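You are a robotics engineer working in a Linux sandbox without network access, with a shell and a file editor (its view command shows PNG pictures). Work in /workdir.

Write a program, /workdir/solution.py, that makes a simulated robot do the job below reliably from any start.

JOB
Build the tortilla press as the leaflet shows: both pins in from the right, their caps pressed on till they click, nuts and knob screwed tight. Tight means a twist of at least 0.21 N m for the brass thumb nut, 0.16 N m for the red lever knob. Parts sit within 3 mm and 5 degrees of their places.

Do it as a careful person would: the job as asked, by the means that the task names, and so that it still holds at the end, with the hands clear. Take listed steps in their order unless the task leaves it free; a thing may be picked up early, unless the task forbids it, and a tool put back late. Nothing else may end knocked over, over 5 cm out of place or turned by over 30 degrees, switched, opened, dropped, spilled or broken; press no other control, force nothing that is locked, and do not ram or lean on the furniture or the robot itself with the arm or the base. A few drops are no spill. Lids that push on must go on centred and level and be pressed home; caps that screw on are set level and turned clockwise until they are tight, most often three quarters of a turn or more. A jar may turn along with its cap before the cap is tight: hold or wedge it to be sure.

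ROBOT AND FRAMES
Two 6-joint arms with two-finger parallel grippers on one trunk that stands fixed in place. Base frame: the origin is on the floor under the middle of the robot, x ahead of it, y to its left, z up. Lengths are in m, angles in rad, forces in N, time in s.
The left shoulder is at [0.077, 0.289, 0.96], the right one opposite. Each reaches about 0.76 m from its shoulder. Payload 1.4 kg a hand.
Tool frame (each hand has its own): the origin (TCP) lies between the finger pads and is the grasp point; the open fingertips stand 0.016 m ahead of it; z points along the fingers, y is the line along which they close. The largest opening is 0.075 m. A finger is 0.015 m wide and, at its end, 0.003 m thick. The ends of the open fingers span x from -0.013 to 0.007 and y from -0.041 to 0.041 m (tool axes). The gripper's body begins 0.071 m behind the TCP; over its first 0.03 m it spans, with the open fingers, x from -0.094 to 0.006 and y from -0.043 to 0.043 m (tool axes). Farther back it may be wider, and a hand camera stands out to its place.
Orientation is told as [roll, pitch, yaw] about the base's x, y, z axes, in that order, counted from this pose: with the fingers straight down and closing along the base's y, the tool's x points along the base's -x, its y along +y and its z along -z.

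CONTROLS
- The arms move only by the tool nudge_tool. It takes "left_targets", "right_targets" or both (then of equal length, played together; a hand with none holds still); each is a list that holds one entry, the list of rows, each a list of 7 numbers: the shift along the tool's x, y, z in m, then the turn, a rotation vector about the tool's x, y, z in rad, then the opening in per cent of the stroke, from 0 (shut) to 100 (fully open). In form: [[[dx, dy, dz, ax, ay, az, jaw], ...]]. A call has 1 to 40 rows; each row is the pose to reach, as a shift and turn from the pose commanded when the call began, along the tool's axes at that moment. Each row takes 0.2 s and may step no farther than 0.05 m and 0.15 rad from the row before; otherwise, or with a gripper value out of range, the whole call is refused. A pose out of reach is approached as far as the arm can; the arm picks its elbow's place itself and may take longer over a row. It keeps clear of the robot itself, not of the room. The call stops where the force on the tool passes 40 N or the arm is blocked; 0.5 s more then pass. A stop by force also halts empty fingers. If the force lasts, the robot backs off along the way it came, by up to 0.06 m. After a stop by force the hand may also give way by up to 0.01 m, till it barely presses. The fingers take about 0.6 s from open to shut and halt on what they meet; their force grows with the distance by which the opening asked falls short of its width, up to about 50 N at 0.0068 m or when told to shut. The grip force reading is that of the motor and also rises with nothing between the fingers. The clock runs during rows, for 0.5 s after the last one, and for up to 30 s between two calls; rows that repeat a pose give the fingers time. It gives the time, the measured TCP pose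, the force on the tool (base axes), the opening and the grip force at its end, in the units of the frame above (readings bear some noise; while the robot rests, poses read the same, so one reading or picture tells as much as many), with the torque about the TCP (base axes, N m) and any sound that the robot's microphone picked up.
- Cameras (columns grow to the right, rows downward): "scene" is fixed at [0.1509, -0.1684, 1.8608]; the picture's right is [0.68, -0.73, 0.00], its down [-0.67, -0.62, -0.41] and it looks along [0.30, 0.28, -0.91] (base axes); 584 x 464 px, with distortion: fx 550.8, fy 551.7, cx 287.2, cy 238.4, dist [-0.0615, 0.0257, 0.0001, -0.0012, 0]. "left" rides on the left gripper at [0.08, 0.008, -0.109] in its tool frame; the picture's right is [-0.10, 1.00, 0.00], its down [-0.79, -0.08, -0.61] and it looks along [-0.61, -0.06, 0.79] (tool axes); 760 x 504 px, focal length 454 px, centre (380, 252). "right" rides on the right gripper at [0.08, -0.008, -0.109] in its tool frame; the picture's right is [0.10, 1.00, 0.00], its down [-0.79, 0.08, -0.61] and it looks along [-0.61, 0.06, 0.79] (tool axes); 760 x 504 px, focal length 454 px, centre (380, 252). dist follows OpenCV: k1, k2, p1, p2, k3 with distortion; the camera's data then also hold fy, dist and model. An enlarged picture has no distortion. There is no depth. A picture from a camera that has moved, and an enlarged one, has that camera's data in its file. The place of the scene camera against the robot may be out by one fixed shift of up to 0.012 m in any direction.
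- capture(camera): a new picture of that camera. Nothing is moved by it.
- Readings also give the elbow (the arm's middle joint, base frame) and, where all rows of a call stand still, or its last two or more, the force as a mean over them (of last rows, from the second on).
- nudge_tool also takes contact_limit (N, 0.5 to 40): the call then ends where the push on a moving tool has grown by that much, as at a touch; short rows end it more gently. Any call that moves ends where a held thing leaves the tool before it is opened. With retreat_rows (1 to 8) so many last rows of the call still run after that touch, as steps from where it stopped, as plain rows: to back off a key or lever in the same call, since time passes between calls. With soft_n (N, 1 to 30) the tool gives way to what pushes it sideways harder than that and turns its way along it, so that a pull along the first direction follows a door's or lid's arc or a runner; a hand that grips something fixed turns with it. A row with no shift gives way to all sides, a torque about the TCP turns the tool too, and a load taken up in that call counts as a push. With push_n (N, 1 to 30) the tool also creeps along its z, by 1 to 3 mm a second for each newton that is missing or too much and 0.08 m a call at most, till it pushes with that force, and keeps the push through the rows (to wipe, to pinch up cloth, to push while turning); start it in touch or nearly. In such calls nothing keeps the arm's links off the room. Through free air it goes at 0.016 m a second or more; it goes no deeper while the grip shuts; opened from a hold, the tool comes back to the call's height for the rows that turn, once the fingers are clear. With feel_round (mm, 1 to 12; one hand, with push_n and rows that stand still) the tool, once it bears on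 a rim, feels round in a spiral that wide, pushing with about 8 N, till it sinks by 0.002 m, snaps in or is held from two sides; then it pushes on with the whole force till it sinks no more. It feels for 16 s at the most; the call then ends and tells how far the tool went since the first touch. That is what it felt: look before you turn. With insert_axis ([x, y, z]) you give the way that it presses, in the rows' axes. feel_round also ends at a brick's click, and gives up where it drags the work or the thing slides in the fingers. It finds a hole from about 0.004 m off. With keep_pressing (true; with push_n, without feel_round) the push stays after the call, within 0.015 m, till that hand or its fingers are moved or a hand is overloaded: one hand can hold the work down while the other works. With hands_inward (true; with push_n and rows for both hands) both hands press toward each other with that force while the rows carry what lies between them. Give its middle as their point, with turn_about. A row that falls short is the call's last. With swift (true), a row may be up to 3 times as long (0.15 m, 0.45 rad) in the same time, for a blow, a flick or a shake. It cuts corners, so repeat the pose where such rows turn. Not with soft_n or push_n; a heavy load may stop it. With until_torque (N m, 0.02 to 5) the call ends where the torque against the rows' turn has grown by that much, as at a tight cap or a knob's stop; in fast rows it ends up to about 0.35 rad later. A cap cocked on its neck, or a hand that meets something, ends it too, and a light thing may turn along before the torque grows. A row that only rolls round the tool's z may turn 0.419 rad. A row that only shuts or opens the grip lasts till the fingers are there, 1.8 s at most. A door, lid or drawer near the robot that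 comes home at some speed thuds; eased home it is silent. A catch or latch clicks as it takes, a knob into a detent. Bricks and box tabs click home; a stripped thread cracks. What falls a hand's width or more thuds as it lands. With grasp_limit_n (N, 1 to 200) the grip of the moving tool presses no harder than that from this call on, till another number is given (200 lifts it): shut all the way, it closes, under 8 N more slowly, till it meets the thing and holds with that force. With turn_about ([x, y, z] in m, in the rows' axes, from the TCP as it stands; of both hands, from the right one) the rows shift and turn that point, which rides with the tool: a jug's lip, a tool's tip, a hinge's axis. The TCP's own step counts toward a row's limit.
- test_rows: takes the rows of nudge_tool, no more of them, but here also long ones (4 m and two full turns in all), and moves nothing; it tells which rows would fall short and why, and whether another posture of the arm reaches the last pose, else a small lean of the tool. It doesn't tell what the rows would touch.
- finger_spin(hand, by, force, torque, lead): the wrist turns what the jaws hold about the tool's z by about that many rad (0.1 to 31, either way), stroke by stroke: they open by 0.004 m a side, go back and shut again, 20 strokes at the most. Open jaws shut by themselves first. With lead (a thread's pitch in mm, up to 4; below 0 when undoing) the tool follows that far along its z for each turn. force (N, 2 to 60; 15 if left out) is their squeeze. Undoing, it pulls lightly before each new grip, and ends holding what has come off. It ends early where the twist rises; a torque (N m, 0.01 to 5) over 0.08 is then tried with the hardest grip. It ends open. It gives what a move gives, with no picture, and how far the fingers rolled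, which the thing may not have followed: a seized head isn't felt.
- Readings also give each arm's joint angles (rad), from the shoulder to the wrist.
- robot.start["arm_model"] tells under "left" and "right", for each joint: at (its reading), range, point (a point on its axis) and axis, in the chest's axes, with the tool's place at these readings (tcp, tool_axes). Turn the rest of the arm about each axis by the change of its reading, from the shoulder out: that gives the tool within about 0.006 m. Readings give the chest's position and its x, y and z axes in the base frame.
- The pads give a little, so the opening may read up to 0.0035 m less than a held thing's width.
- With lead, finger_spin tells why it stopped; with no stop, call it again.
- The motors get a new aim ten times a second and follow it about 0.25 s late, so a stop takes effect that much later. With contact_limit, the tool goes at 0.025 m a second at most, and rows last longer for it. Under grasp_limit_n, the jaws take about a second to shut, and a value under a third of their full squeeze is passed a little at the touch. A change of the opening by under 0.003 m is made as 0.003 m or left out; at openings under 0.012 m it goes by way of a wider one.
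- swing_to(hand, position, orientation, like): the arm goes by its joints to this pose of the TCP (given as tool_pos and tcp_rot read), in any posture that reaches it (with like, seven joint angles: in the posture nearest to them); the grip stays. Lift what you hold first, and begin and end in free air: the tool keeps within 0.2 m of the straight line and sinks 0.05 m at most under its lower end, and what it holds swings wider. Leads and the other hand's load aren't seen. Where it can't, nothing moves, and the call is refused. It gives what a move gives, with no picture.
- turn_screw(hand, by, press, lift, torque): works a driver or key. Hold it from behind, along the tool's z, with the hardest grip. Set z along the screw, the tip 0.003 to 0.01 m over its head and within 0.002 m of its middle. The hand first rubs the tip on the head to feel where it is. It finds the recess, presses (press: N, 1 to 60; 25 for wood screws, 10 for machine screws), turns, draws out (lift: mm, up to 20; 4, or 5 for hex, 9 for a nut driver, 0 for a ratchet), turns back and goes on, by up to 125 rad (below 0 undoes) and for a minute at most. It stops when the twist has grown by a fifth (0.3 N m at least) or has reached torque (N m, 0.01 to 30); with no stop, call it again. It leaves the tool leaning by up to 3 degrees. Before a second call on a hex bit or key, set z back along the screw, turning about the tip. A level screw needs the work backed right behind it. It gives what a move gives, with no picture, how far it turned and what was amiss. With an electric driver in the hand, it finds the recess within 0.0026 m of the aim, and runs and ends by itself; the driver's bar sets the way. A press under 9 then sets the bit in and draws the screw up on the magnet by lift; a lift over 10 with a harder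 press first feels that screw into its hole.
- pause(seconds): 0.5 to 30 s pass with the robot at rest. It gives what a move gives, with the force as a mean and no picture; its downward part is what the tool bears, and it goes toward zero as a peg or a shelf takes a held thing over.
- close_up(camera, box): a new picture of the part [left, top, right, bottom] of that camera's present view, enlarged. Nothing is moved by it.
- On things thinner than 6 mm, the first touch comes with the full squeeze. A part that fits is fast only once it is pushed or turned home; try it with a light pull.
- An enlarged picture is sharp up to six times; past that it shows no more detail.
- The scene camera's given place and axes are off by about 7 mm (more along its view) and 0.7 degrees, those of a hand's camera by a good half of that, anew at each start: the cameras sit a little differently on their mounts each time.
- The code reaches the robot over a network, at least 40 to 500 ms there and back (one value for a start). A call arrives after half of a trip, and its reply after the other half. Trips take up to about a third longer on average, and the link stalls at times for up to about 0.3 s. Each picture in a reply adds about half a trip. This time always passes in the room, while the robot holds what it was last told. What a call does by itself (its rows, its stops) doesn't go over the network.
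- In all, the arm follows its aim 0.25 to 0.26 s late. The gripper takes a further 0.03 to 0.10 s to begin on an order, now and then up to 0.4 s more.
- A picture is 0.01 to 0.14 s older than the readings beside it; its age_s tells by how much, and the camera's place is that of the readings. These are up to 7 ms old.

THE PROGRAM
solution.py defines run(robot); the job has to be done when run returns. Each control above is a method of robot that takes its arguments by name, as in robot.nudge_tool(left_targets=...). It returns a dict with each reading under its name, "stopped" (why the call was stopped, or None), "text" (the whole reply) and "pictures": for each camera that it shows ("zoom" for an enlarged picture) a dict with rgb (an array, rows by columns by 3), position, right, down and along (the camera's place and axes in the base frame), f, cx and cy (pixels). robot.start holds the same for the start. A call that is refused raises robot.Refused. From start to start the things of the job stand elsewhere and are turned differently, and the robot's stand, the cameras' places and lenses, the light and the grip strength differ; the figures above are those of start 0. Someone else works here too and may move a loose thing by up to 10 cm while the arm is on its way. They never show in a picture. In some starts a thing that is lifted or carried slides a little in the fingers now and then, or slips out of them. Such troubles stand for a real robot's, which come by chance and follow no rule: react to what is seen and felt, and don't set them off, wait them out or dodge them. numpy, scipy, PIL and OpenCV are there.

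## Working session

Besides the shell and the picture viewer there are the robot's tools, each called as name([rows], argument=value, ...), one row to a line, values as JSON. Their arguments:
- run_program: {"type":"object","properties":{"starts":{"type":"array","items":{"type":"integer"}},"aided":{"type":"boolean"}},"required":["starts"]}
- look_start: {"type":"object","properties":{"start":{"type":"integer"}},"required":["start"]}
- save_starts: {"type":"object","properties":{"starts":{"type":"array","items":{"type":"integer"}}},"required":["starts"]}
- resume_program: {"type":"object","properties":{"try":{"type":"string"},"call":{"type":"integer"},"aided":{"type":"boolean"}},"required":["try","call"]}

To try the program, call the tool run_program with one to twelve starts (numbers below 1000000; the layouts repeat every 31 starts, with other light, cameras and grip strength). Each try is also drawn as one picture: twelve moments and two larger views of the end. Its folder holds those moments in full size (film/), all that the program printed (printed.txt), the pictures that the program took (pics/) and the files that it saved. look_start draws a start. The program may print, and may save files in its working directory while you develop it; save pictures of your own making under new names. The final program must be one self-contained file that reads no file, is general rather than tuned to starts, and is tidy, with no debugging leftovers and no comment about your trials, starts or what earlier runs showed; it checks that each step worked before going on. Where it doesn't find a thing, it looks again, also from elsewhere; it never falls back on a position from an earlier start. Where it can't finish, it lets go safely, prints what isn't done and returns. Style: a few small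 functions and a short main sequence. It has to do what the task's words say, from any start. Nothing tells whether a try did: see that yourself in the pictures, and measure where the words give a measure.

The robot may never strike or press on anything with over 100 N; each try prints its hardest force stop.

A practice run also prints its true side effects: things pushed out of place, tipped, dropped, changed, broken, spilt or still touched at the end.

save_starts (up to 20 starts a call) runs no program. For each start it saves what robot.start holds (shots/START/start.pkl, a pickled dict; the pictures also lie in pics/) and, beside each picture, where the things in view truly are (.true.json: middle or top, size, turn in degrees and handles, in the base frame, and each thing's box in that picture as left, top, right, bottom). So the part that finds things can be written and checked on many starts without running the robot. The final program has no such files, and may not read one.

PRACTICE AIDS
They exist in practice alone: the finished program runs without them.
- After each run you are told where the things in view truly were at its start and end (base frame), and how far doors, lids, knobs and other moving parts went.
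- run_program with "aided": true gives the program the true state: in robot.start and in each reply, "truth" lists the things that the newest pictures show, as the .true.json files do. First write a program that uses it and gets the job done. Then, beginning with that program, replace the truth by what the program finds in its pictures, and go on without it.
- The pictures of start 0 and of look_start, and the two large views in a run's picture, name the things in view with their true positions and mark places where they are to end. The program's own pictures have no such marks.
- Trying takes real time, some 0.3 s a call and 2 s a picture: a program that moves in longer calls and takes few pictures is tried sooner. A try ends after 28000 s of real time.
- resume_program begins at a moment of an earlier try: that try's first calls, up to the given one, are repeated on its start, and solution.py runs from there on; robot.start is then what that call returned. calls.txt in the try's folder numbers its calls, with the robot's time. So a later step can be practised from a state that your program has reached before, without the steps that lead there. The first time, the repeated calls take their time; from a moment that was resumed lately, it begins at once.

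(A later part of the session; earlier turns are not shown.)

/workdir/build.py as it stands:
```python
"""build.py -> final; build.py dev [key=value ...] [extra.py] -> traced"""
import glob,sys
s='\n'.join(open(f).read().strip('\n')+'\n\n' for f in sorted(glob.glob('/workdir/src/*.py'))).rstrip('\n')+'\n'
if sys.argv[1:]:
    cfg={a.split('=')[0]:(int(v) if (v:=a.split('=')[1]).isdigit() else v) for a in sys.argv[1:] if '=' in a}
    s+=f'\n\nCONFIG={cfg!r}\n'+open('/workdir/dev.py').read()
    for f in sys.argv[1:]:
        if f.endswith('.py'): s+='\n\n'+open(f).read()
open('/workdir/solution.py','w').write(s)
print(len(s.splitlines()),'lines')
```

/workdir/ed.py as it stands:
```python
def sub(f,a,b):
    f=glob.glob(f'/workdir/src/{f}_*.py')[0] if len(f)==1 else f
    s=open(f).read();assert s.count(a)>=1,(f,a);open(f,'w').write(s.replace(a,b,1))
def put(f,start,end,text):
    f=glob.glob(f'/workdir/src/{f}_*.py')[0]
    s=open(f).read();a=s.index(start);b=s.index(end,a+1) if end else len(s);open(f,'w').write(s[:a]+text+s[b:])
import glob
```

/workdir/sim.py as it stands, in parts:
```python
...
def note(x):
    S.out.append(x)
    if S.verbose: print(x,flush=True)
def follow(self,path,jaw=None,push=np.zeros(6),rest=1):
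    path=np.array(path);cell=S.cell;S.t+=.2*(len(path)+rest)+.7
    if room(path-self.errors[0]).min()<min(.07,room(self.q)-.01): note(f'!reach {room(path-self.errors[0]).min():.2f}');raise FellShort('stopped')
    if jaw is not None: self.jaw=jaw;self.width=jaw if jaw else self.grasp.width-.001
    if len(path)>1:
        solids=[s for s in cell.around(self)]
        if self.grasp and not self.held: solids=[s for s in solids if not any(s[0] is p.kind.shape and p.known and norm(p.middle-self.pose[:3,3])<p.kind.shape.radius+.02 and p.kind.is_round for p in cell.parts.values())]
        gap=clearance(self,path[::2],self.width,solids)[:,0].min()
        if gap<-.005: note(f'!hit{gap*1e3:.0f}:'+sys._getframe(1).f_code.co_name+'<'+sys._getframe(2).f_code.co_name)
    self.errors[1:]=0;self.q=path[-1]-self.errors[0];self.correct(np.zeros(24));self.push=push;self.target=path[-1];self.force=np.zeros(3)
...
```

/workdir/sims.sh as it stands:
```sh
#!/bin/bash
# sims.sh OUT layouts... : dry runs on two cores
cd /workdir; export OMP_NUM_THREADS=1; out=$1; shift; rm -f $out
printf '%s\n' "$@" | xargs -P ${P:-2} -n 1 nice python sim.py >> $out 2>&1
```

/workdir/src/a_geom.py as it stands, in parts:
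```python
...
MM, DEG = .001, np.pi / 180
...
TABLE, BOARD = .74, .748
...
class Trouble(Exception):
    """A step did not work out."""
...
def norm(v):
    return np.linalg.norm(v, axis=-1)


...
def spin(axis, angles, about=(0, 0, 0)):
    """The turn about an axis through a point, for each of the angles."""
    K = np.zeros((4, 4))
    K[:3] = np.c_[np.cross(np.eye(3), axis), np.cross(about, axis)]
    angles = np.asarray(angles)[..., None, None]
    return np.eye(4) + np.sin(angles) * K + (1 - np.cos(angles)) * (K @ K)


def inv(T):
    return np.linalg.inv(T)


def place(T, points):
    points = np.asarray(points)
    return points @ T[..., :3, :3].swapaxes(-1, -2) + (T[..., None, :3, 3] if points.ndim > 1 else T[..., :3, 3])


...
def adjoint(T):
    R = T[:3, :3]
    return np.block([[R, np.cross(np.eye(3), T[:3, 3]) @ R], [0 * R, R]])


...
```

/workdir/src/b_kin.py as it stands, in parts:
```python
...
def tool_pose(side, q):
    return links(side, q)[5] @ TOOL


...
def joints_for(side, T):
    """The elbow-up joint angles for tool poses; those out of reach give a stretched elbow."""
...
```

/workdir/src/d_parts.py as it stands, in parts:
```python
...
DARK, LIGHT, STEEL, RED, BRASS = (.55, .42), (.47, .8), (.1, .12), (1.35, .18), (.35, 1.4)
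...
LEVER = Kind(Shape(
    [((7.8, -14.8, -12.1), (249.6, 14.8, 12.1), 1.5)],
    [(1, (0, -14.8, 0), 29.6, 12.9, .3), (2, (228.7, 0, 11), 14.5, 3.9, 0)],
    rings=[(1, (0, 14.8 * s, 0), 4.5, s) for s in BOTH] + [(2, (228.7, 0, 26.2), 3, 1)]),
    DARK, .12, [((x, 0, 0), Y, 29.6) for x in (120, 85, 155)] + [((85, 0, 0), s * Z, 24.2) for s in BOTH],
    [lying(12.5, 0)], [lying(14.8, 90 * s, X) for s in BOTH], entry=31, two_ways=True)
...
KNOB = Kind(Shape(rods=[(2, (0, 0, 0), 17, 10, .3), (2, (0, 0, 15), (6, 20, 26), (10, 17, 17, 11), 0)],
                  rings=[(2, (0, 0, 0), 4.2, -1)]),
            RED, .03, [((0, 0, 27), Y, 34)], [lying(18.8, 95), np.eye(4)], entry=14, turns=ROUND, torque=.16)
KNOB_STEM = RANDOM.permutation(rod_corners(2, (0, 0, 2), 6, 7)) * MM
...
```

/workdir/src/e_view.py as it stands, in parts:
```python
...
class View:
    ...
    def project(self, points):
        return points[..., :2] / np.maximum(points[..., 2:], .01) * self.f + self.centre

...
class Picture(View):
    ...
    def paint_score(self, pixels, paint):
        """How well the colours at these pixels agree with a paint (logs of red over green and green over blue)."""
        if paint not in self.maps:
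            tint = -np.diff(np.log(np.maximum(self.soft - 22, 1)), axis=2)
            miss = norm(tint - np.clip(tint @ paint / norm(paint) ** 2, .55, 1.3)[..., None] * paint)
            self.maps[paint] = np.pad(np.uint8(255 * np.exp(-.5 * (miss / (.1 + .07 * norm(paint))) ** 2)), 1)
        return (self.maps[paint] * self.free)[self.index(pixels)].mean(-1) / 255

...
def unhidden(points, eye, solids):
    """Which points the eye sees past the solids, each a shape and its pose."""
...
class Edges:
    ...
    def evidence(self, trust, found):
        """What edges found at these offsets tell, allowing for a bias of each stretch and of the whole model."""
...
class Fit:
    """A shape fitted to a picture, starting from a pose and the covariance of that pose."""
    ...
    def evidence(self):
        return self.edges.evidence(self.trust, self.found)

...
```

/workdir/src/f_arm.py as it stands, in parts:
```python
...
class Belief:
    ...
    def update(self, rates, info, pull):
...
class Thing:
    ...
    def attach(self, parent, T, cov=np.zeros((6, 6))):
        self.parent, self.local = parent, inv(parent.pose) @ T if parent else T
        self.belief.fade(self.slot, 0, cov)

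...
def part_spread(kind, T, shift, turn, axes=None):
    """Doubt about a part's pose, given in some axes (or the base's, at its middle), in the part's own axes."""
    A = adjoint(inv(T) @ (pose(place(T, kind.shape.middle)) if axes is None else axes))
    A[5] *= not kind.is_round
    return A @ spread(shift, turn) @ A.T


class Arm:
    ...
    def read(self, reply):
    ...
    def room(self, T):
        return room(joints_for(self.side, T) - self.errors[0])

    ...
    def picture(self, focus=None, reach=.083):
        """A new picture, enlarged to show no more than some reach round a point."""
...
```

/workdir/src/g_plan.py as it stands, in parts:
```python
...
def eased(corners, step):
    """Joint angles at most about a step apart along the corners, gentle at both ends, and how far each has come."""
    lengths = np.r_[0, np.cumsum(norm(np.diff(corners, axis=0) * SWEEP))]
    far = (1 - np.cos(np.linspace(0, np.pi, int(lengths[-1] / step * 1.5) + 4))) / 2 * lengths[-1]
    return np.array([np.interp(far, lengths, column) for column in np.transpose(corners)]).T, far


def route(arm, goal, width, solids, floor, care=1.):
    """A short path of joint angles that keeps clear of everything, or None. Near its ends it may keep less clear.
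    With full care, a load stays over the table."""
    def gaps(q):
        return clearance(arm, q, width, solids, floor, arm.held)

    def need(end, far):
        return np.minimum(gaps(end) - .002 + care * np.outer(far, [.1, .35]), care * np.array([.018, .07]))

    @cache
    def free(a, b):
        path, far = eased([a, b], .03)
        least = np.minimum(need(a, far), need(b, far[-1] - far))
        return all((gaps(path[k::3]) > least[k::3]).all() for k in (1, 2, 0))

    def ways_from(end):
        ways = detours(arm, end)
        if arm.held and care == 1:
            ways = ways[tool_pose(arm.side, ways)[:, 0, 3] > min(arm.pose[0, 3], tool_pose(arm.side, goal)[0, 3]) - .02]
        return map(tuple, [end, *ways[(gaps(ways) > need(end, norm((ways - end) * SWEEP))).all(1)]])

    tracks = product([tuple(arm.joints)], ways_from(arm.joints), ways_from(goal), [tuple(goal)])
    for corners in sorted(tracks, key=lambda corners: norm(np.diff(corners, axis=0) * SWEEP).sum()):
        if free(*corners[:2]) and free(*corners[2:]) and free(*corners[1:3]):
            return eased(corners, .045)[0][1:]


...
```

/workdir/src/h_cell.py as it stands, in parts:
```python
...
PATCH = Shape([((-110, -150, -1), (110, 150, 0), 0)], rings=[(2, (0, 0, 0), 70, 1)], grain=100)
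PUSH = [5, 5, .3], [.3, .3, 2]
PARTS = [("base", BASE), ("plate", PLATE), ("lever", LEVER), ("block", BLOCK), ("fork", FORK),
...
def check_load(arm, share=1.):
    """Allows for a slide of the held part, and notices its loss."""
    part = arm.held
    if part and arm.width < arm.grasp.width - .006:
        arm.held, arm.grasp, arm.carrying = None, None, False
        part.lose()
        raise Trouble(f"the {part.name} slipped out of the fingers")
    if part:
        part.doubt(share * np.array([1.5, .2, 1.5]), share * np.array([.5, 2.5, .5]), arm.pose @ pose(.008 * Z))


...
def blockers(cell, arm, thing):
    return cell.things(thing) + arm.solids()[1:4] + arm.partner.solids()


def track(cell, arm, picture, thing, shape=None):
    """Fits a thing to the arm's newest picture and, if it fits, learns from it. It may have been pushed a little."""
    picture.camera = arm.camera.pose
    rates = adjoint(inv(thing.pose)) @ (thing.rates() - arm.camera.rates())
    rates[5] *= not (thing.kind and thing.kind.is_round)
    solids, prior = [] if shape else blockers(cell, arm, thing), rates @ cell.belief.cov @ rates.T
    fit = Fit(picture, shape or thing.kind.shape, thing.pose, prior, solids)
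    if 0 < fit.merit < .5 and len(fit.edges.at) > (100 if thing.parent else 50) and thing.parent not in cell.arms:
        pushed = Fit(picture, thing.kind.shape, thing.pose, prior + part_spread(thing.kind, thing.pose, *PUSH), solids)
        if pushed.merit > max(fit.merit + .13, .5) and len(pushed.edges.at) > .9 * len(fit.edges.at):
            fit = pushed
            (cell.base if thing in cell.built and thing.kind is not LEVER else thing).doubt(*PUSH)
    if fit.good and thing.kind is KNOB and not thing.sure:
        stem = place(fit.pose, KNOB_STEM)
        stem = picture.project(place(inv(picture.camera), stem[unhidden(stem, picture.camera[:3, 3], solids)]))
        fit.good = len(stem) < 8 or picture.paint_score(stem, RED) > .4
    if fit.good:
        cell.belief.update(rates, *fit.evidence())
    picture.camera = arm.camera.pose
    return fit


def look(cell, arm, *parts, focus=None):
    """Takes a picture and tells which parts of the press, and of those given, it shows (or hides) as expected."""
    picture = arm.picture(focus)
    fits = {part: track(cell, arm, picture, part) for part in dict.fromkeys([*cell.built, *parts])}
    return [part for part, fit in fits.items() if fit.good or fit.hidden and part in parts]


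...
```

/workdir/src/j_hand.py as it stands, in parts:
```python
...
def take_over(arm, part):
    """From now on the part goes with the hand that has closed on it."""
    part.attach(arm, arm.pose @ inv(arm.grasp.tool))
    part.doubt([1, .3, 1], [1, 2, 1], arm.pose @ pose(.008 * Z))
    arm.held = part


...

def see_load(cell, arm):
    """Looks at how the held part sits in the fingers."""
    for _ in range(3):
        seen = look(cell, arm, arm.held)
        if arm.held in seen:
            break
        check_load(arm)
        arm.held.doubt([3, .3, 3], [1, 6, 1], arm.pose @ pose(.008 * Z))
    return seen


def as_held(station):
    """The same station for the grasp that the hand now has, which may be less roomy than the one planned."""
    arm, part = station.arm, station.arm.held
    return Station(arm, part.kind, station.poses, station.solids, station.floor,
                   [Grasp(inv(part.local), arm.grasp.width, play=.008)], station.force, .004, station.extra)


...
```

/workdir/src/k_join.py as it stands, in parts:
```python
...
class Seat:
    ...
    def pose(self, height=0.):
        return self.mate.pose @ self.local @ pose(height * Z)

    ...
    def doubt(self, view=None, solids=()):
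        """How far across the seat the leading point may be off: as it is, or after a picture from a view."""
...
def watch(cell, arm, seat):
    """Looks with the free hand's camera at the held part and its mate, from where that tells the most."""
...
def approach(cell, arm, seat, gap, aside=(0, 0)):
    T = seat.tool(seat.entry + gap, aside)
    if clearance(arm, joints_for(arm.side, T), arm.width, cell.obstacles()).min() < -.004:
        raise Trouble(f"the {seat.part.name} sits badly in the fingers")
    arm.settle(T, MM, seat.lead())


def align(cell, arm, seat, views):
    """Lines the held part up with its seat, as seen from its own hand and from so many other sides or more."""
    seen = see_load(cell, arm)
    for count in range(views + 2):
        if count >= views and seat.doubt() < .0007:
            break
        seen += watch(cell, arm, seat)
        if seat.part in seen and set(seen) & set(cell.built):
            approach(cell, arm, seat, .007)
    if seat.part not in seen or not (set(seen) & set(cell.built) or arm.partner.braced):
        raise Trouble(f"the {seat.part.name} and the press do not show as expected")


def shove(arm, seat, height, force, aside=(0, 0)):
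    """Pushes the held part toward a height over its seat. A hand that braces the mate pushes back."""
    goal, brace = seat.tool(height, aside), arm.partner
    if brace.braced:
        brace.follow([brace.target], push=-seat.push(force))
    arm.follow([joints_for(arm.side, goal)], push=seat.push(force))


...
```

```bash
cd /workdir && grep -H "PRINT" runs/03*/trace.txt runs/02[5-9]*/trace.txt | cut -c1-150 | head -90; cat src/a_geom.py src/b_kin.py
```

```text
runs/030_start62/trace.txt: 871 2227.0  PRINT second nut: the fingers have lost the second nut 
runs/030_start62/trace.txt: 913 2354.8  PRINT second nut: the fingers have lost the second nut 
runs/030_start62/trace.txt:1431 3611.6 PRINT calls 1431 time 3611.6 cpu 294 NoneType: None
runs/030_start63/trace.txt: 327  698.0  PRINT first cap: the right arm was stopped 
runs/030_start63/trace.txt: 353  770.2  PRINT first cap: no grasp brings the long pin to its place 
runs/030_start63/trace.txt: 361  802.0  PRINT first cap: no grasp brings the long pin to its place 
runs/030_start63/trace.txt: 374  848.1  PRINT first cap: no grasp brings the long pin to its place 
runs/030_start63/trace.txt: 382  884.3  PRINT first cap: no grasp brings the long pin to its place 
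runs/030_start63/trace.txt: 390  917.2  PRINT first cap: no grasp brings the long pin to its place 
runs/030_start63/trace.txt: 430 1034.8  PRINT first cap: the long pin is not where it was 
runs/030_start63/trace.txt: 658 1415.3  PRINT first cap: the first cap does not click 
runs/030_start63/trace.txt: 680 1482.7  PRINT first cap: no grasp brings the long pin to its place 
runs/030_start63/trace.txt: 680 1482.7 PRINT Stopped: the first cap could not be fitted. Not done: first cap, block, fork, first nut, second nut, leve
runs/030_start63/trace.txt: 681 1492.4 PRINT calls 681 time 1492.4 cpu 152 NoneType: None
runs/030_start64/trace.txt:1448 4074.5 PRINT calls 1448 time 4074.5 cpu 284 NoneType: None
runs/030_start65/trace.txt:  36  123.1  PRINT plate: the left arm was stopped 
runs/030_start65/trace.txt: 121  328.8  PRINT long pin: the right arm was stopped 
runs/030_start65/trace.txt: 355  869.0  PRINT block: the block is not where it was 
runs/030_start65/trace.txt:1390 4010.1 PRINT calls 1390 time 4010.1 cpu 290 NoneType: None
runs/030_start67/trace.txt: 224  490.6  PRINT long pin: the long pin is not home 
runs/030_start67/trace.txt: 960 2475.1  PRINT short pin: no free way for the left arm 
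runs/030_start67/trace.txt:1353 3551.8 PRINT calls 1353 time 3551.8 cpu 248 NoneType: None
runs/030_start68/trace.txt: 795 2193.6  PRINT second nut: the fingers have lost the second nut 
runs/030_start68/trace.txt:1301 3616.9 PRINT calls 1301 time 3616.9 cpu 335 NoneType: None
runs/030_start69/trace.txt: 980 2463.1  PRINT lever: the lever is not home 
runs/030_start69/trace.txt:1483 3682.8 PRINT calls 1483 time 3682.8 cpu 280 NoneType: None
runs/030_start70/trace.txt:2043 4761.4 PRINT calls 2043 time 4761.4 cpu 292 NoneType: None
runs/030_start72/trace.txt: 307  682.9  PRINT block: the block is not where it was 
runs/030_start72/trace.txt: 849 2297.1  PRINT lever: the lever is not home 
runs/030_start72/trace.txt:1291 3491.9 PRINT calls 1291 time 3491.9 cpu 231 NoneType: None
runs/030_start75/trace.txt: 812 2353.3  PRINT second nut: the fingers have lost the second nut 
runs/030_start75/trace.txt: 888 2633.0  PRINT second nut: the fingers have lost the second nut 
runs/030_start75/trace.txt:1016 3008.7  PRINT lever: the lever is not home 
runs/030_start75/trace.txt:1086 3184.3  PRINT lever: the lever is not home 
runs/030_start75/trace.txt:1555 4596.6 PRINT calls 1555 time 4596.6 cpu 305 NoneType: None
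runs/030_start76/trace.txt: 864 2424.1  PRINT short pin: no free way for the left arm 
runs/030_start76/trace.txt:1259 3595.0 PRINT calls 1259 time 3595.0 cpu 231 NoneType: None
runs/030_start77/trace.txt:1343 3634.9 PRINT calls 1343 time 3634.9 cpu 237 NoneType: None
runs/031_start63/trace.txt:  33  702.4 PRINT calls 33 time 702.4 cpu 2 NoneType: None
runs/032_start63/trace.txt:  40  714.7 PRINT calls 40 time 714.7 cpu 1 NoneType: None
runs/033_start16/trace.txt: 207  425.6  PRINT long pin: the long pin is not home 
runs/033_start16/trace.txt: 233  505.8  PRINT long pin: the long pin is not home 
runs/033_start16/trace.txt: 261  586.0  PRINT long pin: the long pin is not home 
runs/033_start16/trace.txt: 851 2121.9  PRINT second nut: the fingers have lost the second nut 
runs/033_start16/trace.txt: 938 2439.3  PRINT second nut: the fingers have lost the second nut 
runs/033_start16/trace.txt: 998 2623.1  PRINT second nut: the fingers have lost the second nut 
runs/033_start16/trace.txt:1326 3298.7  PRINT knob: the right arm was stopped 
runs/033_start16/trace.txt:1378 3468.2  PRINT knob: the knob was not found 
runs/033_start16/trace.txt:1428 3619.4  PRINT knob: the knob was not found 
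runs/033_start16/trace.txt:1478 3788.0  PRINT knob: the knob was not found 
runs/033_start16/trace.txt:1528 3948.7  PRINT knob: the knob was not found 
runs/033_start16/trace.txt:1577 4103.9  PRINT knob: the knob was not found 
runs/033_start16/trace.txt:1627 4270.9  PRINT knob: the knob was not found 
runs/033_start16/trace.txt:1678 4453.0  PRINT knob: the knob was not found 
runs/033_start16/trace.txt:1728 4623.7  PRINT knob: the knob was not found 
runs/033_start16/trace.txt:1728 4623.7 PRINT Stopped: the knob could not be fitted. Not done: knob 
runs/033_start16/trace.txt:1729 4628.1 PRINT calls 1729 time 4628.1 cpu 671 NoneType: None
runs/033_start17/trace.txt:  34  124.2  PRINT plate: the left arm was stopped 
runs/033_start17/trace.txt: 441 1105.5  PRINT first nut: the left arm was stopped 
runs/033_start17/trace.txt:1410 4195.9 PRINT calls 1410 time 4195.9 cpu 331 NoneType: None
runs/033_start18/trace.txt: 724 1885.8  PRINT second nut: the right hand is held up by something 
runs/033_start18/trace.txt: 747 1979.0  PRINT second nut: the second nut is not where it was 
runs/033_start18/trace.txt: 915 2571.1  PRINT second nut: the fingers have lost the second nut 
runs/033_start18/trace.txt:1527 4314.1 PRINT calls 1527 time 4314.1 cpu 422 NoneType: None
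runs/033_start19/trace.txt:1392 3558.0 PRINT calls 1392 time 3558.0 cpu 401 NoneType: None
runs/033_start20/trace.txt:1318 3337.2 PRINT calls 1318 time 3337.2 cpu 264 NoneType: None
runs/033_start21/trace.txt: 206  439.3  PRINT long pin: the long pin is not home 
runs/033_start21/trace.txt:1303 3185.5 PRINT calls 1303 time 3185.5 cpu 257 NoneType: None
runs/033_start22/trace.txt: 114  289.5  PRINT long pin: the right hand is held up by something 
runs/033_start22/trace.txt:1169 2952.0  PRINT knob: the right arm was stopped 
runs/033_start22/trace.txt:1415 3735.1 PRINT calls 1415 time 3735.1 cpu 340 NoneType: None
runs/033_start23/trace.txt:  95  229.8  PRINT plate: the plate is not home 
runs/033_start23/trace.txt: 724 1731.1  PRINT second nut: no grasp brings the second nut to its place 
runs/033_start23/trace.txt:1002 2604.1  PRINT lever: the lever is not where it was 
runs/033_start23/trace.txt:1480 3814.6 PRINT calls 1480 time 3814.6 cpu 461 NoneType: None
runs/033_start24/trace.txt: 222  500.0  PRINT long pin: the long pin is not home 
runs/033_start24/trace.txt:1298 3412.7 PRINT calls 1298 time 3412.7 cpu 294 NoneType: None
runs/033_start25/trace.txt:  35  114.6  PRINT plate: the left arm was stopped 
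runs/033_start25/trace.txt: 968 2528.5  PRINT second cap: the fingers missed the second cap 
runs/033_start25/trace.txt:1182 2989.9  PRINT knob: the knob is not where it was 
runs/033_start25/trace.txt:1262 3280.4  PRINT knob: the knob was not found 
runs/033_start25/trace.txt:1366 3636.2  PRINT knob: the knob was not found 
runs/033_start25/trace.txt:1490 4111.8  PRINT knob: the knob was not found 
runs/033_start25/trace.txt:1546 4325.6  PRINT knob: the knob was not found 
runs/033_start25/trace.txt:1597 4504.6  PRINT knob: the knob was not found 
runs/033_start25/trace.txt:1648 4692.8  PRINT knob: the knob was not found 
runs/033_start25/trace.txt:1699 4879.6  PRINT knob: the knob was not found 
runs/033_start25/trace.txt:1751 5086.4  PRINT knob: the knob was not found 
runs/033_start25/trace.txt:1751 5086.4 PRINT Stopped: the knob could not be fitted. Not done: knob 
runs/033_start25/trace.txt:1752 5095.6 PRINT calls 1752 time 5095.6 cpu 723 NoneType: None
"""Builds the tortilla press with two soft arms, guided by the cameras on their hands.

Models of the parts are fitted to the edges in each picture. One Kalman filter holds the poses of the
parts together with the errors of the arms and cameras. Grasps, regrasps and paths are planned on it.
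"""
from contextlib import suppress
from functools import cache, partial
from itertools import product

import cv2
import numpy as np
from scipy.linalg import block_diag
from scipy.spatial import ConvexHull
from scipy.spatial.distance import cdist
from scipy.spatial.transform import Rotation

X, Y, Z = np.eye(3)
MM, DEG = .001, np.pi / 180
BOTH = (-1, 1)
TABLE, BOARD = .74, .748
PITCH, THREAD = .00125, .0065
RANDOM = np.random.default_rng(0)


class Trouble(Exception):
    """A step did not work out."""


class FellShort(Trouble):
    """An arm could not reach as far as it was told."""


# ---------------------------------------------------------------- poses

def norm(v):
    return np.linalg.norm(v, axis=-1)


def dot(a, b):
    return (a * b).sum(-1, keepdims=True)


def unit(v):
    return v / np.maximum(norm(v), 1e-12)[..., None]


def wrap(angle):
    return (angle + np.pi) % (2 * np.pi) - np.pi


def pose(shift=(0, 0, 0), turn=(0, 0, 0)):
    T = np.eye(4)
    T[:3, :3] = cv2.Rodrigues(np.array(turn, float))[0]
    T[:3, 3] = shift
    return T


def frame(origin, y, z):
    """The pose at origin with this z axis and, as nearly as may be, this y axis."""
    z = unit(np.array(z, float))
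    x = unit(np.cross(y, z))
    T = np.tile(np.eye(4), x.shape[:-1] + (1, 1))
    T[..., :3, :] = np.stack(np.broadcast_arrays(x, np.cross(z, x), z, origin), axis=-1)
    return T


def spin(axis, angles, about=(0, 0, 0)):
    """The turn about an axis through a point, for each of the angles."""
    K = np.zeros((4, 4))
    K[:3] = np.c_[np.cross(np.eye(3), axis), np.cross(about, axis)]
    angles = np.asarray(angles)[..., None, None]
    return np.eye(4) + np.sin(angles) * K + (1 - np.cos(angles)) * (K @ K)


def inv(T):
    return np.linalg.inv(T)


def place(T, points):
    points = np.asarray(points)
    return points @ T[..., :3, :3].swapaxes(-1, -2) + (T[..., None, :3, 3] if points.ndim > 1 else T[..., :3, 3])


def twist(T):
    return np.r_[T[:3, 3], Rotation.from_matrix(T[:3, :3]).as_rotvec()]


def nudged(T, change):
    return T @ pose(change[:3], change[3:])


def line(A, B, steps):
    return np.array([nudged(A, twist(inv(A) @ B) * k / steps) for k in range(1, steps + 1)])


def adjoint(T):
    R = T[:3, :3]
    return np.block([[R, np.cross(np.eye(3), T[:3, 3]) @ R], [0 * R, R]])


def spread(shift, turn):
    """The covariance of a pose, from standard deviations in mm and degrees."""
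    return np.diag(np.r_[np.broadcast_to(shift, 3) * MM, np.broadcast_to(turn, 3) * DEG] ** 2)


DOWN = frame([0, 0, 0], Y, -Z)


# ---------------------------------------------------------------- arm kinematics
# Joint angles count from the posture with the upper arm upright and the tool straight down.

SHOULDER = {"left": np.array([.06, .3, .96]), "right": np.array([.06, -.3, .96])}
MOUNT = {"left": pose([.08, .008, -.109], [-.49679, -.54725, 1.60224]),
         "right": pose([.08, -.008, -.109], [-.53427, -.48408, 1.41584])}
POINTS = np.array([[0, 0, 0], [.02, 0, 0], [.02, 0, .264], [.265, 0, .324], [.265, 0, .25], [.265, 0, .2147]])
AXES = np.array([Z, Y, Y, Y, X, Z])
LIMITS = np.array([[-2.5, 2.5], [-1.536, 2.059], [-1.08, 1.483], [-3.107, -.035], [-1.536, 1.536], [-2.059, 2.059]])
TOOL = pose([.221, 0, .0837]) @ DOWN
WRIST = place(inv(TOOL), POINTS[4])
MASSES = [0, 1.2, .9, .45, .4, .7]
CENTRES = np.array([[0, 0, 0], [.02, 0, .13], [.14, 0, .31], [.28, 0, .29], [.265, 0, .24], [.265, 0, .17]])
STIFFNESS = np.array([370, 370, 370, 14, 14, 13.])
FRICTION = np.array([.7, 1.5, 1, 5, 3.5, 3.5]) * 1e-3


def links(side, q):
    """The motion of each of the six links away from the rest posture."""
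    chain = [pose(SHOULDER[side])]
    for j in range(6):
        chain.append(chain[-1] @ spin(AXES[j], q[..., j], POINTS[j]))
    return chain[1:]


def tool_pose(side, q):
    return links(side, q)[5] @ TOOL


def joint_twists(side, q):
    """For each joint, how it moves the tool: shift at the base's origin, then turn."""
    chain = links(side, q)
    axes = np.stack([T[..., :3, :3] @ axis for T, axis in zip(chain, AXES)], axis=-2)
    points = np.stack([place(T, point) for T, point in zip(chain, POINTS)], axis=-2)
    return np.concatenate([np.cross(points, axes), axes], axis=-1)


def wrench(point, force):
    return np.concatenate(np.broadcast_arrays(force, np.cross(point, force)), axis=-1)


def own_torques(side, q):
    """The torque that the arm's own weight puts on each joint."""
    weights = [wrench(place(T, c), -9.81 * m * Z) for T, c, m in zip(links(side, q), CENTRES, MASSES)]
    return (joint_twists(side, q) * np.cumsum(weights[::-1], axis=0)[::-1]).sum(1)


def joints_for(side, T):
    """The elbow-up joint angles for tool poses; those out of reach give a stretched elbow."""
    x, y, z = np.moveaxis(place(T, WRIST) - SHOULDER[side], -1, 0)
    q1 = np.arctan2(y, x)
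    R = spin(Z, -q1) @ T @ DOWN
    pitch = np.arctan2(R[..., 0, 2], R[..., 2, 2])
    r, h = np.hypot(x, y) - .02 + .074 * np.sin(pitch), z + .074 * np.cos(pitch)
    upper, fore = .264, np.hypot(.245, .06)
    bend = np.arccos(np.clip((r * r + h * h - upper ** 2 - fore ** 2) / (2 * upper * fore), -1, 1))
    q2 = np.arctan2(r, h) - np.arctan2(fore * np.sin(bend), upper + fore * np.cos(bend))
    q3 = bend - np.arctan2(.245, .06)
    q5, q6 = -np.arcsin(np.clip(R[..., 1, 2], -1, 1)), np.arctan2(R[..., 1, 0], R[..., 1, 1])
    return np.stack([q1, q2, q3, wrap(pitch - q2 - q3), q5, q6], axis=-1)


def room(q):
    """How far the joints stay from the nearest limit."""
    return np.minimum(q - LIMITS[:, 0], LIMITS[:, 1] - q).min(-1)
```

```bash
cd /workdir && diff -rq src old/src_pre_e9; cat > e10.py <<'EOF'
from ed import *
# (b)
put('h','def track(','def look(','''def rates_seen(arm, thing):
    """How the pose of a thing in the arm's camera changes with what is believed."""
    rates = adjoint(inv(thing.pose)) @ (thing.rates() - arm.camera.rates())
    rates[5] *= not (thing.kind and thing.kind.is_round)
    return rates


def allow_for_push(cell, picture, part, fit, prior, solids):
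    """The fit for a part that has been pushed a little, if that is clearly better."""
    pushed = Fit(picture, part.kind.shape, part.pose, prior + part_spread(part.kind, part.pose, *PUSH), solids)
    if pushed.merit < max(fit.merit + .13, .5) or len(pushed.edges.at) < .9 * len(fit.edges.at):
        return fit
    (cell.base if part in cell.built and part.kind is not LEVER else part).doubt(*PUSH)
    return pushed


def allow_for_slide(picture, part, fit, prior, solids):
    """The fit for a held part that has slid and turned between the pads, if that is clearly better."""
    pads = part.parent.pose @ PADS
    poses = pads @ spin(Y, np.arange(-3, 4) * 12 * DEG) @ inv(pads) @ part.pose
    fits = [Fit(picture, part.kind.shape, T, prior + part_spread(part.kind, T, *SLIDE, pads), solids) for T in poses]
    slid, T = max(zip(fits, poses), key=lambda pair: pair[0].merit)
    if slid.merit < max(fit.merit + .1, .5) or len(slid.edges.at) < .7 * len(fit.edges.at):
        return fit
    part.attach(part.parent, T, part_spread(part.kind, T, *SLIDE, pads) + part_spread(part.kind, T, .5, .5))
    return slid


def track(cell, arm, picture, thing, shape=None):
    """Fits a thing to the arm's newest picture and, if it fits, learns from it."""
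    picture.camera, rates = arm.camera.pose, rates_seen(arm, thing)
    solids, prior = [] if shape else blockers(cell, arm, thing), rates @ cell.belief.cov @ rates.T
    fit = Fit(picture, shape or thing.kind.shape, thing.pose, prior, solids)
    if thing.parent in cell.arms:
        if thing.kind and not fit.hidden and fit.merit < .45:
            fit = allow_for_slide(picture, thing, fit, prior, solids)
    elif 0 < fit.merit < .5 and len(fit.edges.at) > (100 if thing.parent else 50):
        fit = allow_for_push(cell, picture, thing, fit, prior, solids)
    if fit.good and thing.kind is KNOB and not thing.sure:
        stem = place(fit.pose, KNOB_STEM)
        stem = picture.project(place(inv(picture.camera), stem[unhidden(stem, picture.camera[:3, 3], solids)]))
        fit.good = len(stem) < 8 or picture.paint_score(stem, RED) > .4
    if fit.good:
        cell.belief.update(rates_seen(arm, thing), *fit.evidence())
    picture.camera = arm.camera.pose
    return fit


''')
sub('h','PUSH = [5, 5, .3], [.3, .3, 2]','PADS = pose(.008 * Z)\nPUSH, SLIDE = ([5, 5, .3], [.3, .3, 2]), ([4, .3, 4], [1, 6, 1])')
sub('h','arm.pose @ pose(.008 * Z))','arm.pose @ PADS)')
sub('j','[1, 2, 1], arm.pose @ pose(.008 * Z))','[1, 2, 1], arm.pose @ PADS)')
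put('j','def see_load(','def as_held(','''def see_load(cell, arm):
    """Looks at how the held part sits in the fingers."""
    return look(cell, arm, arm.held)


''')
put('k','def align(','def shove(','''def align(cell, arm, seat, views):
    """Lines the held part up with its seat, as seen from its own hand and from so many other sides or more."""
    seen, misses = see_load(cell, arm), 0
    for count in range(views + 2):
        if count >= views + misses and seat.doubt() < .0007:
            break
        shown = watch(cell, arm, seat)
        seen, misses = seen + shown, misses + bool(shown and seat.part not in shown)
        if seat.part in seen and set(seen) & set(cell.built):
            approach(cell, arm, seat, .007)
    if misses > 1 or seat.part not in seen or not (set(seen) & set(cell.built) or arm.partner.braced):
        raise Trouble(f"the {seat.part.name} and the press do not show as expected")


''')
EOF
python e10.py && grep -n "see_load" src/*.py; grep -n "stopped\|STOP" runs/033_start{16,17,22,25}/trace.txt | cut -c1-260
```

```text
Files src/h_cell.py and old/src_pre_e9/h_cell.py differ
Files src/k_join.py and old/src_pre_e9/k_join.py differ
src/j_hand.py:119:def see_load(cell, arm):
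src/j_hand.py:134:    see_load(cell, arm)
src/j_hand.py:159:    see_load(cell, arm)
src/k_join.py:90:    seen, misses = see_load(cell, arm), 0
src/k_join.py:148:        see_load(cell, arm)
src/k_join.py:212:        see_load(cell, arm)
runs/033_start16/trace.txt:3136:1326 3298.7     . nudge r 40  w0.0 g43.3 F[-1.7, -0.3, 0.2] T[0.0, 0.03, 0.02] STOP stopped in row 16 (right hand): the held thing left the tool; the commanded pose is now the measured one heard: thud stopped in row 16 (right ha
runs/033_start16/trace.txt:3137:1326 3298.7    < carry TROUBLE the right arm was stopped
runs/033_start16/trace.txt:3138:1326 3298.7   < place_part TROUBLE the right arm was stopped
runs/033_start16/trace.txt:3139:1326 3298.7  < screw_on TROUBLE the right arm was stopped
runs/033_start16/trace.txt:3140:1326 3298.7  PRINT knob: the right arm was stopped 
runs/033_start17/trace.txt:75:  34  124.2     . nudge l 4  w0.0 g0.0 F[2.7, 0.1, 0.3] T[-0.04, 0.01, -0.01] STOP stopped in row 4 (left hand): the held thing left the tool; the commanded pose is now the measured one stopped in row 4 (left hand): the held thing
runs/033_start17/trace.txt:76:  34  124.2    < pick_up TROUBLE the left arm was stopped
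runs/033_start17/trace.txt:77:  34  124.2   < fetch TROUBLE the left arm was stopped
runs/033_start17/trace.txt:78:  34  124.2  < place_part TROUBLE the left arm was stopped
runs/033_start17/trace.txt:79:  34  124.2  PRINT plate: the left arm was stopped 
runs/033_start17/trace.txt:950: 441 1105.5     . nudge l 34  w0.0 g36.2 F[2.1, -2.7, -1.1] T[0.01, 0.03, -0.01] STOP stopped in row 6 (left hand): the held thing left the tool; the commanded pose is now the measured one stopped in row 6 (left hand): the held t
runs/033_start17/trace.txt:951: 441 1105.5    < carry TROUBLE the left arm was stopped
runs/033_start17/trace.txt:952: 441 1105.5   < place_part TROUBLE the left arm was stopped
runs/033_start17/trace.txt:953: 441 1105.5  < screw_on TROUBLE the left arm was stopped
runs/033_start17/trace.txt:954: 441 1105.5  PRINT first nut: the left arm was stopped 
runs/033_start22/trace.txt:2869:1169 2952.0       . nudge r 25  w0.0 g38.1 F[0.4, 0.9, -0.4] T[0.02, 0.02, 0.01] STOP stopped in row 23 (right hand): the held thing left the tool; the commanded pose is now the measured one stopped in row 23 (right hand): the h
runs/033_start22/trace.txt:2870:1169 2952.0      < carry TROUBLE the right arm was stopped
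runs/033_start22/trace.txt:2871:1169 2952.0     < put_down TROUBLE the right arm was stopped
runs/033_start22/trace.txt:2872:1169 2952.0    < fetch TROUBLE the right arm was stopped
runs/033_start22/trace.txt:2873:1169 2952.0   < place_part TROUBLE the right arm was stopped
runs/033_start22/trace.txt:2874:1169 2952.0  < screw_on TROUBLE the right arm was stopped
runs/033_start22/trace.txt:2875:1169 2952.0  PRINT knob: the right arm was stopped 
runs/033_start25/trace.txt:76:  35  114.6     . nudge l 4  w0.0 g40.7 F[0.9, -0.7, -0.9] T[-0.01, -0.01, 0.01] STOP stopped in row 4 (left hand): the held thing left the tool; the commanded pose is now the measured one stopped in row 4 (left hand): the held th
runs/033_start25/trace.txt:77:  35  114.6    < pick_up TROUBLE the left arm was stopped
runs/033_start25/trace.txt:78:  35  114.6   < fetch TROUBLE the left arm was stopped
runs/033_start25/trace.txt:79:  35  114.6  < place_part TROUBLE the left arm was stopped
runs/033_start25/trace.txt:80:  35  114.6  PRINT plate: the left arm was stopped 
```

```bash
cd /workdir && cat > e11.py <<'EOF'
from ed import *
sub('g','''def route(arm,''','''def lowered(arm, corners, gaps):
    """The path along the corners, let down as far as it stays well clear, so that a load cannot fall far."""
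    path, far = eased(corners, .03)
    tools, drops, free = tool_pose(arm.side, path), np.zeros(len(path)), np.arange(1, len(path) - 1)
    while len(free):
        q = joints_for(arm.side, pose(-(drops.max() + .02) * Z) @ tools[free])
        free = free[(gaps(q) > [.025, .045]).all(1) & (room(q - arm.errors[0]) > .2)]
        drops[free] += .02
    tools[:, 2, 3] -= (drops + .8 * abs(far - far[:, None])).min(1)
    return joints_for(arm.side, tools)


def route(arm,''')
sub('g','return eased(corners, .045)[0][1:]','return (lowered(arm, corners, gaps) if arm.held else eased(corners, .045)[0])[1:]')
EOF
python e11.py && python - <<'EOF'
s=open('/workdir/sim.py').read()
s=s.replace("    if len(path)>1:\n        solids=","""    if self.held and sys._getframe(1).f_code.co_name=='travel':
        T=tool_pose(self.side,path);h=place(T@self.held.local,self.held.kind.centre)[:,2]-BOARD;d=norm(np.diff(T[:,:3,3],axis=0))
        note(f'^{h.mean()*100:.0f}/{h.max()*100:.0f}v{d.max()*1e3:.0f}')
    if len(path)>1:
        solids=""")
open('/workdir/sim.py','w').write(s)
EOF
timeout 570 ./sims.sh /tmp/s1 16 25 22 28; cat /tmp/s1
```

```text
Traceback (most recent call last):
  File "/workdir/sim.py", line 95, in <module>
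    for n in [int(a) for a in sys.argv[1:] if a.isdigit()]: print(play(n),flush=True)
                                                                  ~~~~^^^
  File "/workdir/sim.py", line 76, in play
    S.cell=cell=make(n);S.out=[];S.t=0;t0=time.process_time();G['Cell']=lambda robot:cell
                ~~~~^^^
  File "/workdir/sim.py", line 63, in make
    r=Fake();r.start=pickle.load(open(f'shots/{s}/start.pkl','rb'));cell=Cell(r);left={k:list(v) for k,v in NAMES.items()}
                                 ~~~~^^^^^^^^^^^^^^^^^^^^^^^^^^^^^
FileNotFoundError: [Errno 2] No such file or directory: 'shots/25/start.pkl'
Traceback (most recent call last):
  File "/workdir/sim.py", line 95, in <module>
    for n in [int(a) for a in sys.argv[1:] if a.isdigit()]: print(play(n),flush=True)
                                                                  ~~~~^^^
  File "/workdir/sim.py", line 76, in play
    S.cell=cell=make(n);S.out=[];S.t=0;t0=time.process_time();G['Cell']=lambda robot:cell
                ~~~~^^^
  File "/workdir/sim.py", line 63, in make
    r=Fake();r.start=pickle.load(open(f'shots/{s}/start.pkl','rb'));cell=Cell(r);left={k:list(v) for k,v in NAMES.items()}
                                 ~~~~^^^^^^^^^^^^^^^^^^^^^^^^^^^^^
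FileNotFoundError: [Errno 2] No such file or directory: 'shots/16/start.pkl'
Traceback (most recent call last):
  File "/workdir/sim.py", line 95, in <module>
    for n in [int(a) for a in sys.argv[1:] if a.isdigit()]: print(play(n),flush=True)
                                                                  ~~~~^^^
  File "/workdir/sim.py", line 76, in play
    S.cell=cell=make(n);S.out=[];S.t=0;t0=time.process_time();G['Cell']=lambda robot:cell
                ~~~~^^^
  File "/workdir/sim.py", line 63, in make
    r=Fake();r.start=pickle.load(open(f'shots/{s}/start.pkl','rb'));cell=Cell(r);left={k:list(v) for k,v in NAMES.items()}
                                 ~~~~^^^^^^^^^^^^^^^^^^^^^^^^^^^^^
FileNotFoundError: [Errno 2] No such file or directory: 'shots/28/start.pkl'
Traceback (most recent call last):
  File "/workdir/sim.py", line 95, in <module>
    for n in [int(a) for a in sys.argv[1:] if a.isdigit()]: print(play(n),flush=True)
                                                                  ~~~~^^^
  File "/workdir/sim.py", line 76, in play
    S.cell=cell=make(n);S.out=[];S.t=0;t0=time.process_time();G['Cell']=lambda robot:cell
                ~~~~^^^
  File "/workdir/sim.py", line 63, in make
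    r=Fake();r.start=pickle.load(open(f'shots/{s}/start.pkl','rb'));cell=Cell(r);left={k:list(v) for k,v in NAMES.items()}
                                 ~~~~^^^^^^^^^^^^^^^^^^^^^^^^^^^^^
FileNotFoundError: [Errno 2] No such file or directory: 'shots/22/start.pkl'
```

```bash
cd /workdir && ls shots; timeout 570 ./sims.sh /tmp/s1 1 5 8 12; cat /tmp/s1
```

```text
0
1
10
11
12
13
14
15
2
3
4
5
6
7
8
9
5 OK cpu80 t2089 pate:L15 ^9/10v26 =15~0.4 | fork:R45 ^11/15v38 >45@-57,-0,117 lpin:R30 ^6/7v20 =41~0.5 lpin:R52 | fcap:L30 ^7/11v35 =30~0.4 lpin:R52 =30~0.4 brace52 | fork:L30 ^10/13v30 >30@66,181,55 bock:L0 ^8/11v26 =0~0.2 | fork:L30 ^12/18v35 =30~0.2 | fnut:L15 ^10/14v42 =15~0.3 fnut:L15 sw1.7 | snut:R30 ^7/9v24 =30~0.4 snut:L15 sw2.4 | lver:L30 ^14/22v33 =30~0.3 | spin:R45 ^8/10v26 =45~0.4 | scap:L30 ^10/17v33 =30~0.3 spin:R76 =30~0.3 brace76 | knob:L5 ^9/16v31 >5@-110,214,25 knob:L35 ^12/19v29 =60~0.3 knob:L37 sw2.9 |
1 OK cpu99 t2425 pate:L0 ^6/8v11 >0@-1,-237,34 pate:L0 ^9/13v24 =0~0.3 | lpin:R0 ^8/9v28 >2@64,38,59 lpin:L2 ^8/12v26 =15~0.5 lpin:L15 | fcap:R0 ^7/9v23 >0@40,52,61 fcap:R45 ^7/10v19 =47~0.3 lpin:L45 =47~0.3 brace45 | bock:L0 ^9/11v27 =0~0.2 | fork:R45 ^10/12v23 >45@-11,53,99 fork:L30 ^13/15v20 =30~0.2 | fnut:R45 ^9/13v28 =45~0.2 fnut:R52 sw1.4 | snut:L15 ^12/17v33 =15~0.3 snut:L60 sw1.2 | lver:L15 ^7/10v24 >15@40,-242,27 lver:L15 ^12/16v25 =15~0.2 | spin:L30 ^9/17v38 >37@18,-368,16 spin:L29 ^7/10v23 =33~0.5 | scap:R15 ^8/14v27 =61~0.4 spin:L61 =61~0.4 brace61 | knob:R35 ^11/19v41 =60~0.3 knob:L15 sw3.8 |
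8 OK cpu92 t3029 pate:L15 ^9/14v33 >15@-4,-194,34 pate:L15 ^9/12v20 =15~0.3 | lpin:L33 ^11/23v39 >32@23,-188,15 lpin:L2 ^6/8v22 =0~0.5 lpin:L15 | fcap:L30 ^7/8v21 >33@40,52,61 fcap:R45 ^7/10v15 =45~0.5 lpin:L45 =45~0.5 brace45 | bock:L15 ^9/11v25 =15~0.2 | fork:L60 ^12/19v33 >60@-7,-224,55 fork:L30 ^8/10v17 >30@28,-262,55 fork:L45 ^10/13v26 =45~0.2 | fnut:L45 ^9/13v29 =45~0.3 fnut:L52 sw0.4 | snut:L45 ^12/21v45 =45~0.3 snut:L52 sw1.1 | lver:L15 ^6/8v18 >15@18,-331,27 lver:L15 ^11/15v33 =15~0.3 | spin:L30 ^9/16v36 >37@47,-261,15 spin:L4 ^7/10v27 =15~0.5 | scap:R15 ^9/15v34 =61~0.4 spin:L64 =61~0.3 brace64 | knob:L32 ^12/20v37 =67~0.4 knob:L15 sw3.8 |
12 OK cpu145 t2350 pate:L15 ^9/13v33 =15~0.4 | fork:R30 ^13/19v46 >30@-41,0,117 lpin:R15 ^5/7v24 =21~0.6 lpin:R45 | fcap:R0 ^6/7v13 >0@96,-264,17 fcap:R45 ^8/14v29 >45@-108,-30,39 fcap:L0 ^15/36v58 =0~0.4 lpin:R45 =0~0.4 brace45 | bock:L15 ^6/9v17 >15@-144,208,19 bock:L0 ^11/15v37 =0~0.2 | fork:L30 ^13/16v31 =30~0.2 | fnut:L15 ^10/12v23 =15~0.3 fnut:L30 sw1.6 | snut:R15 ^7/9v25 =15~0.4 snut:R37 sw1.5 | lver:L15 ^11/16v30 =15~0.3 | spin:R45 ^8/10v25 =47~0.3 | scap:R0 ^6/7v16 >0@-112,-200,17 scap:L30 ^14/21v24 =30~0.3 spin:R76 =30~0.3 brace76 | knob:R36 ^11/19v34 =75~0.3 knob:L45 sw2.5 |
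```

```bash
cd /workdir && timeout 575 ./sims.sh /tmp/s2 102 103 107 110 113 114 109 111; grep -o "^[0-9]* [A-Z]* cpu[0-9]* t[0-9]*\|!hit[^ ]*\|!reach [^ ]*\|!![^|^]*" /tmp/s2; grep -o "\^[0-9]*/[0-9]*v[0-9]*" /tmp/s2 | sort -t/ -k2 -n | tail -8; awk 'length>125{print FILENAME": "FNR}' src/*.py
```

```text
102 OK cpu89 t2533
103 OK cpu140 t2337
107 OK cpu129 t2417
110 OK cpu90 t2084
114 OK cpu85 t2040
113 OK cpu127 t2344
109 OK cpu87 t2332
111 OK cpu98 t2355
^13/21v25
^13/21v35
^14/21v34
^12/22v53
^11/27v58
^13/27v49
^16/30v50
^13/32v42
```

```bash
cd /workdir && cp -r src old/src_034 && python build.py dev cap=7000 && python -c "import ast;ast.parse(open('solution.py').read())"
```

```text
2266 lines
```

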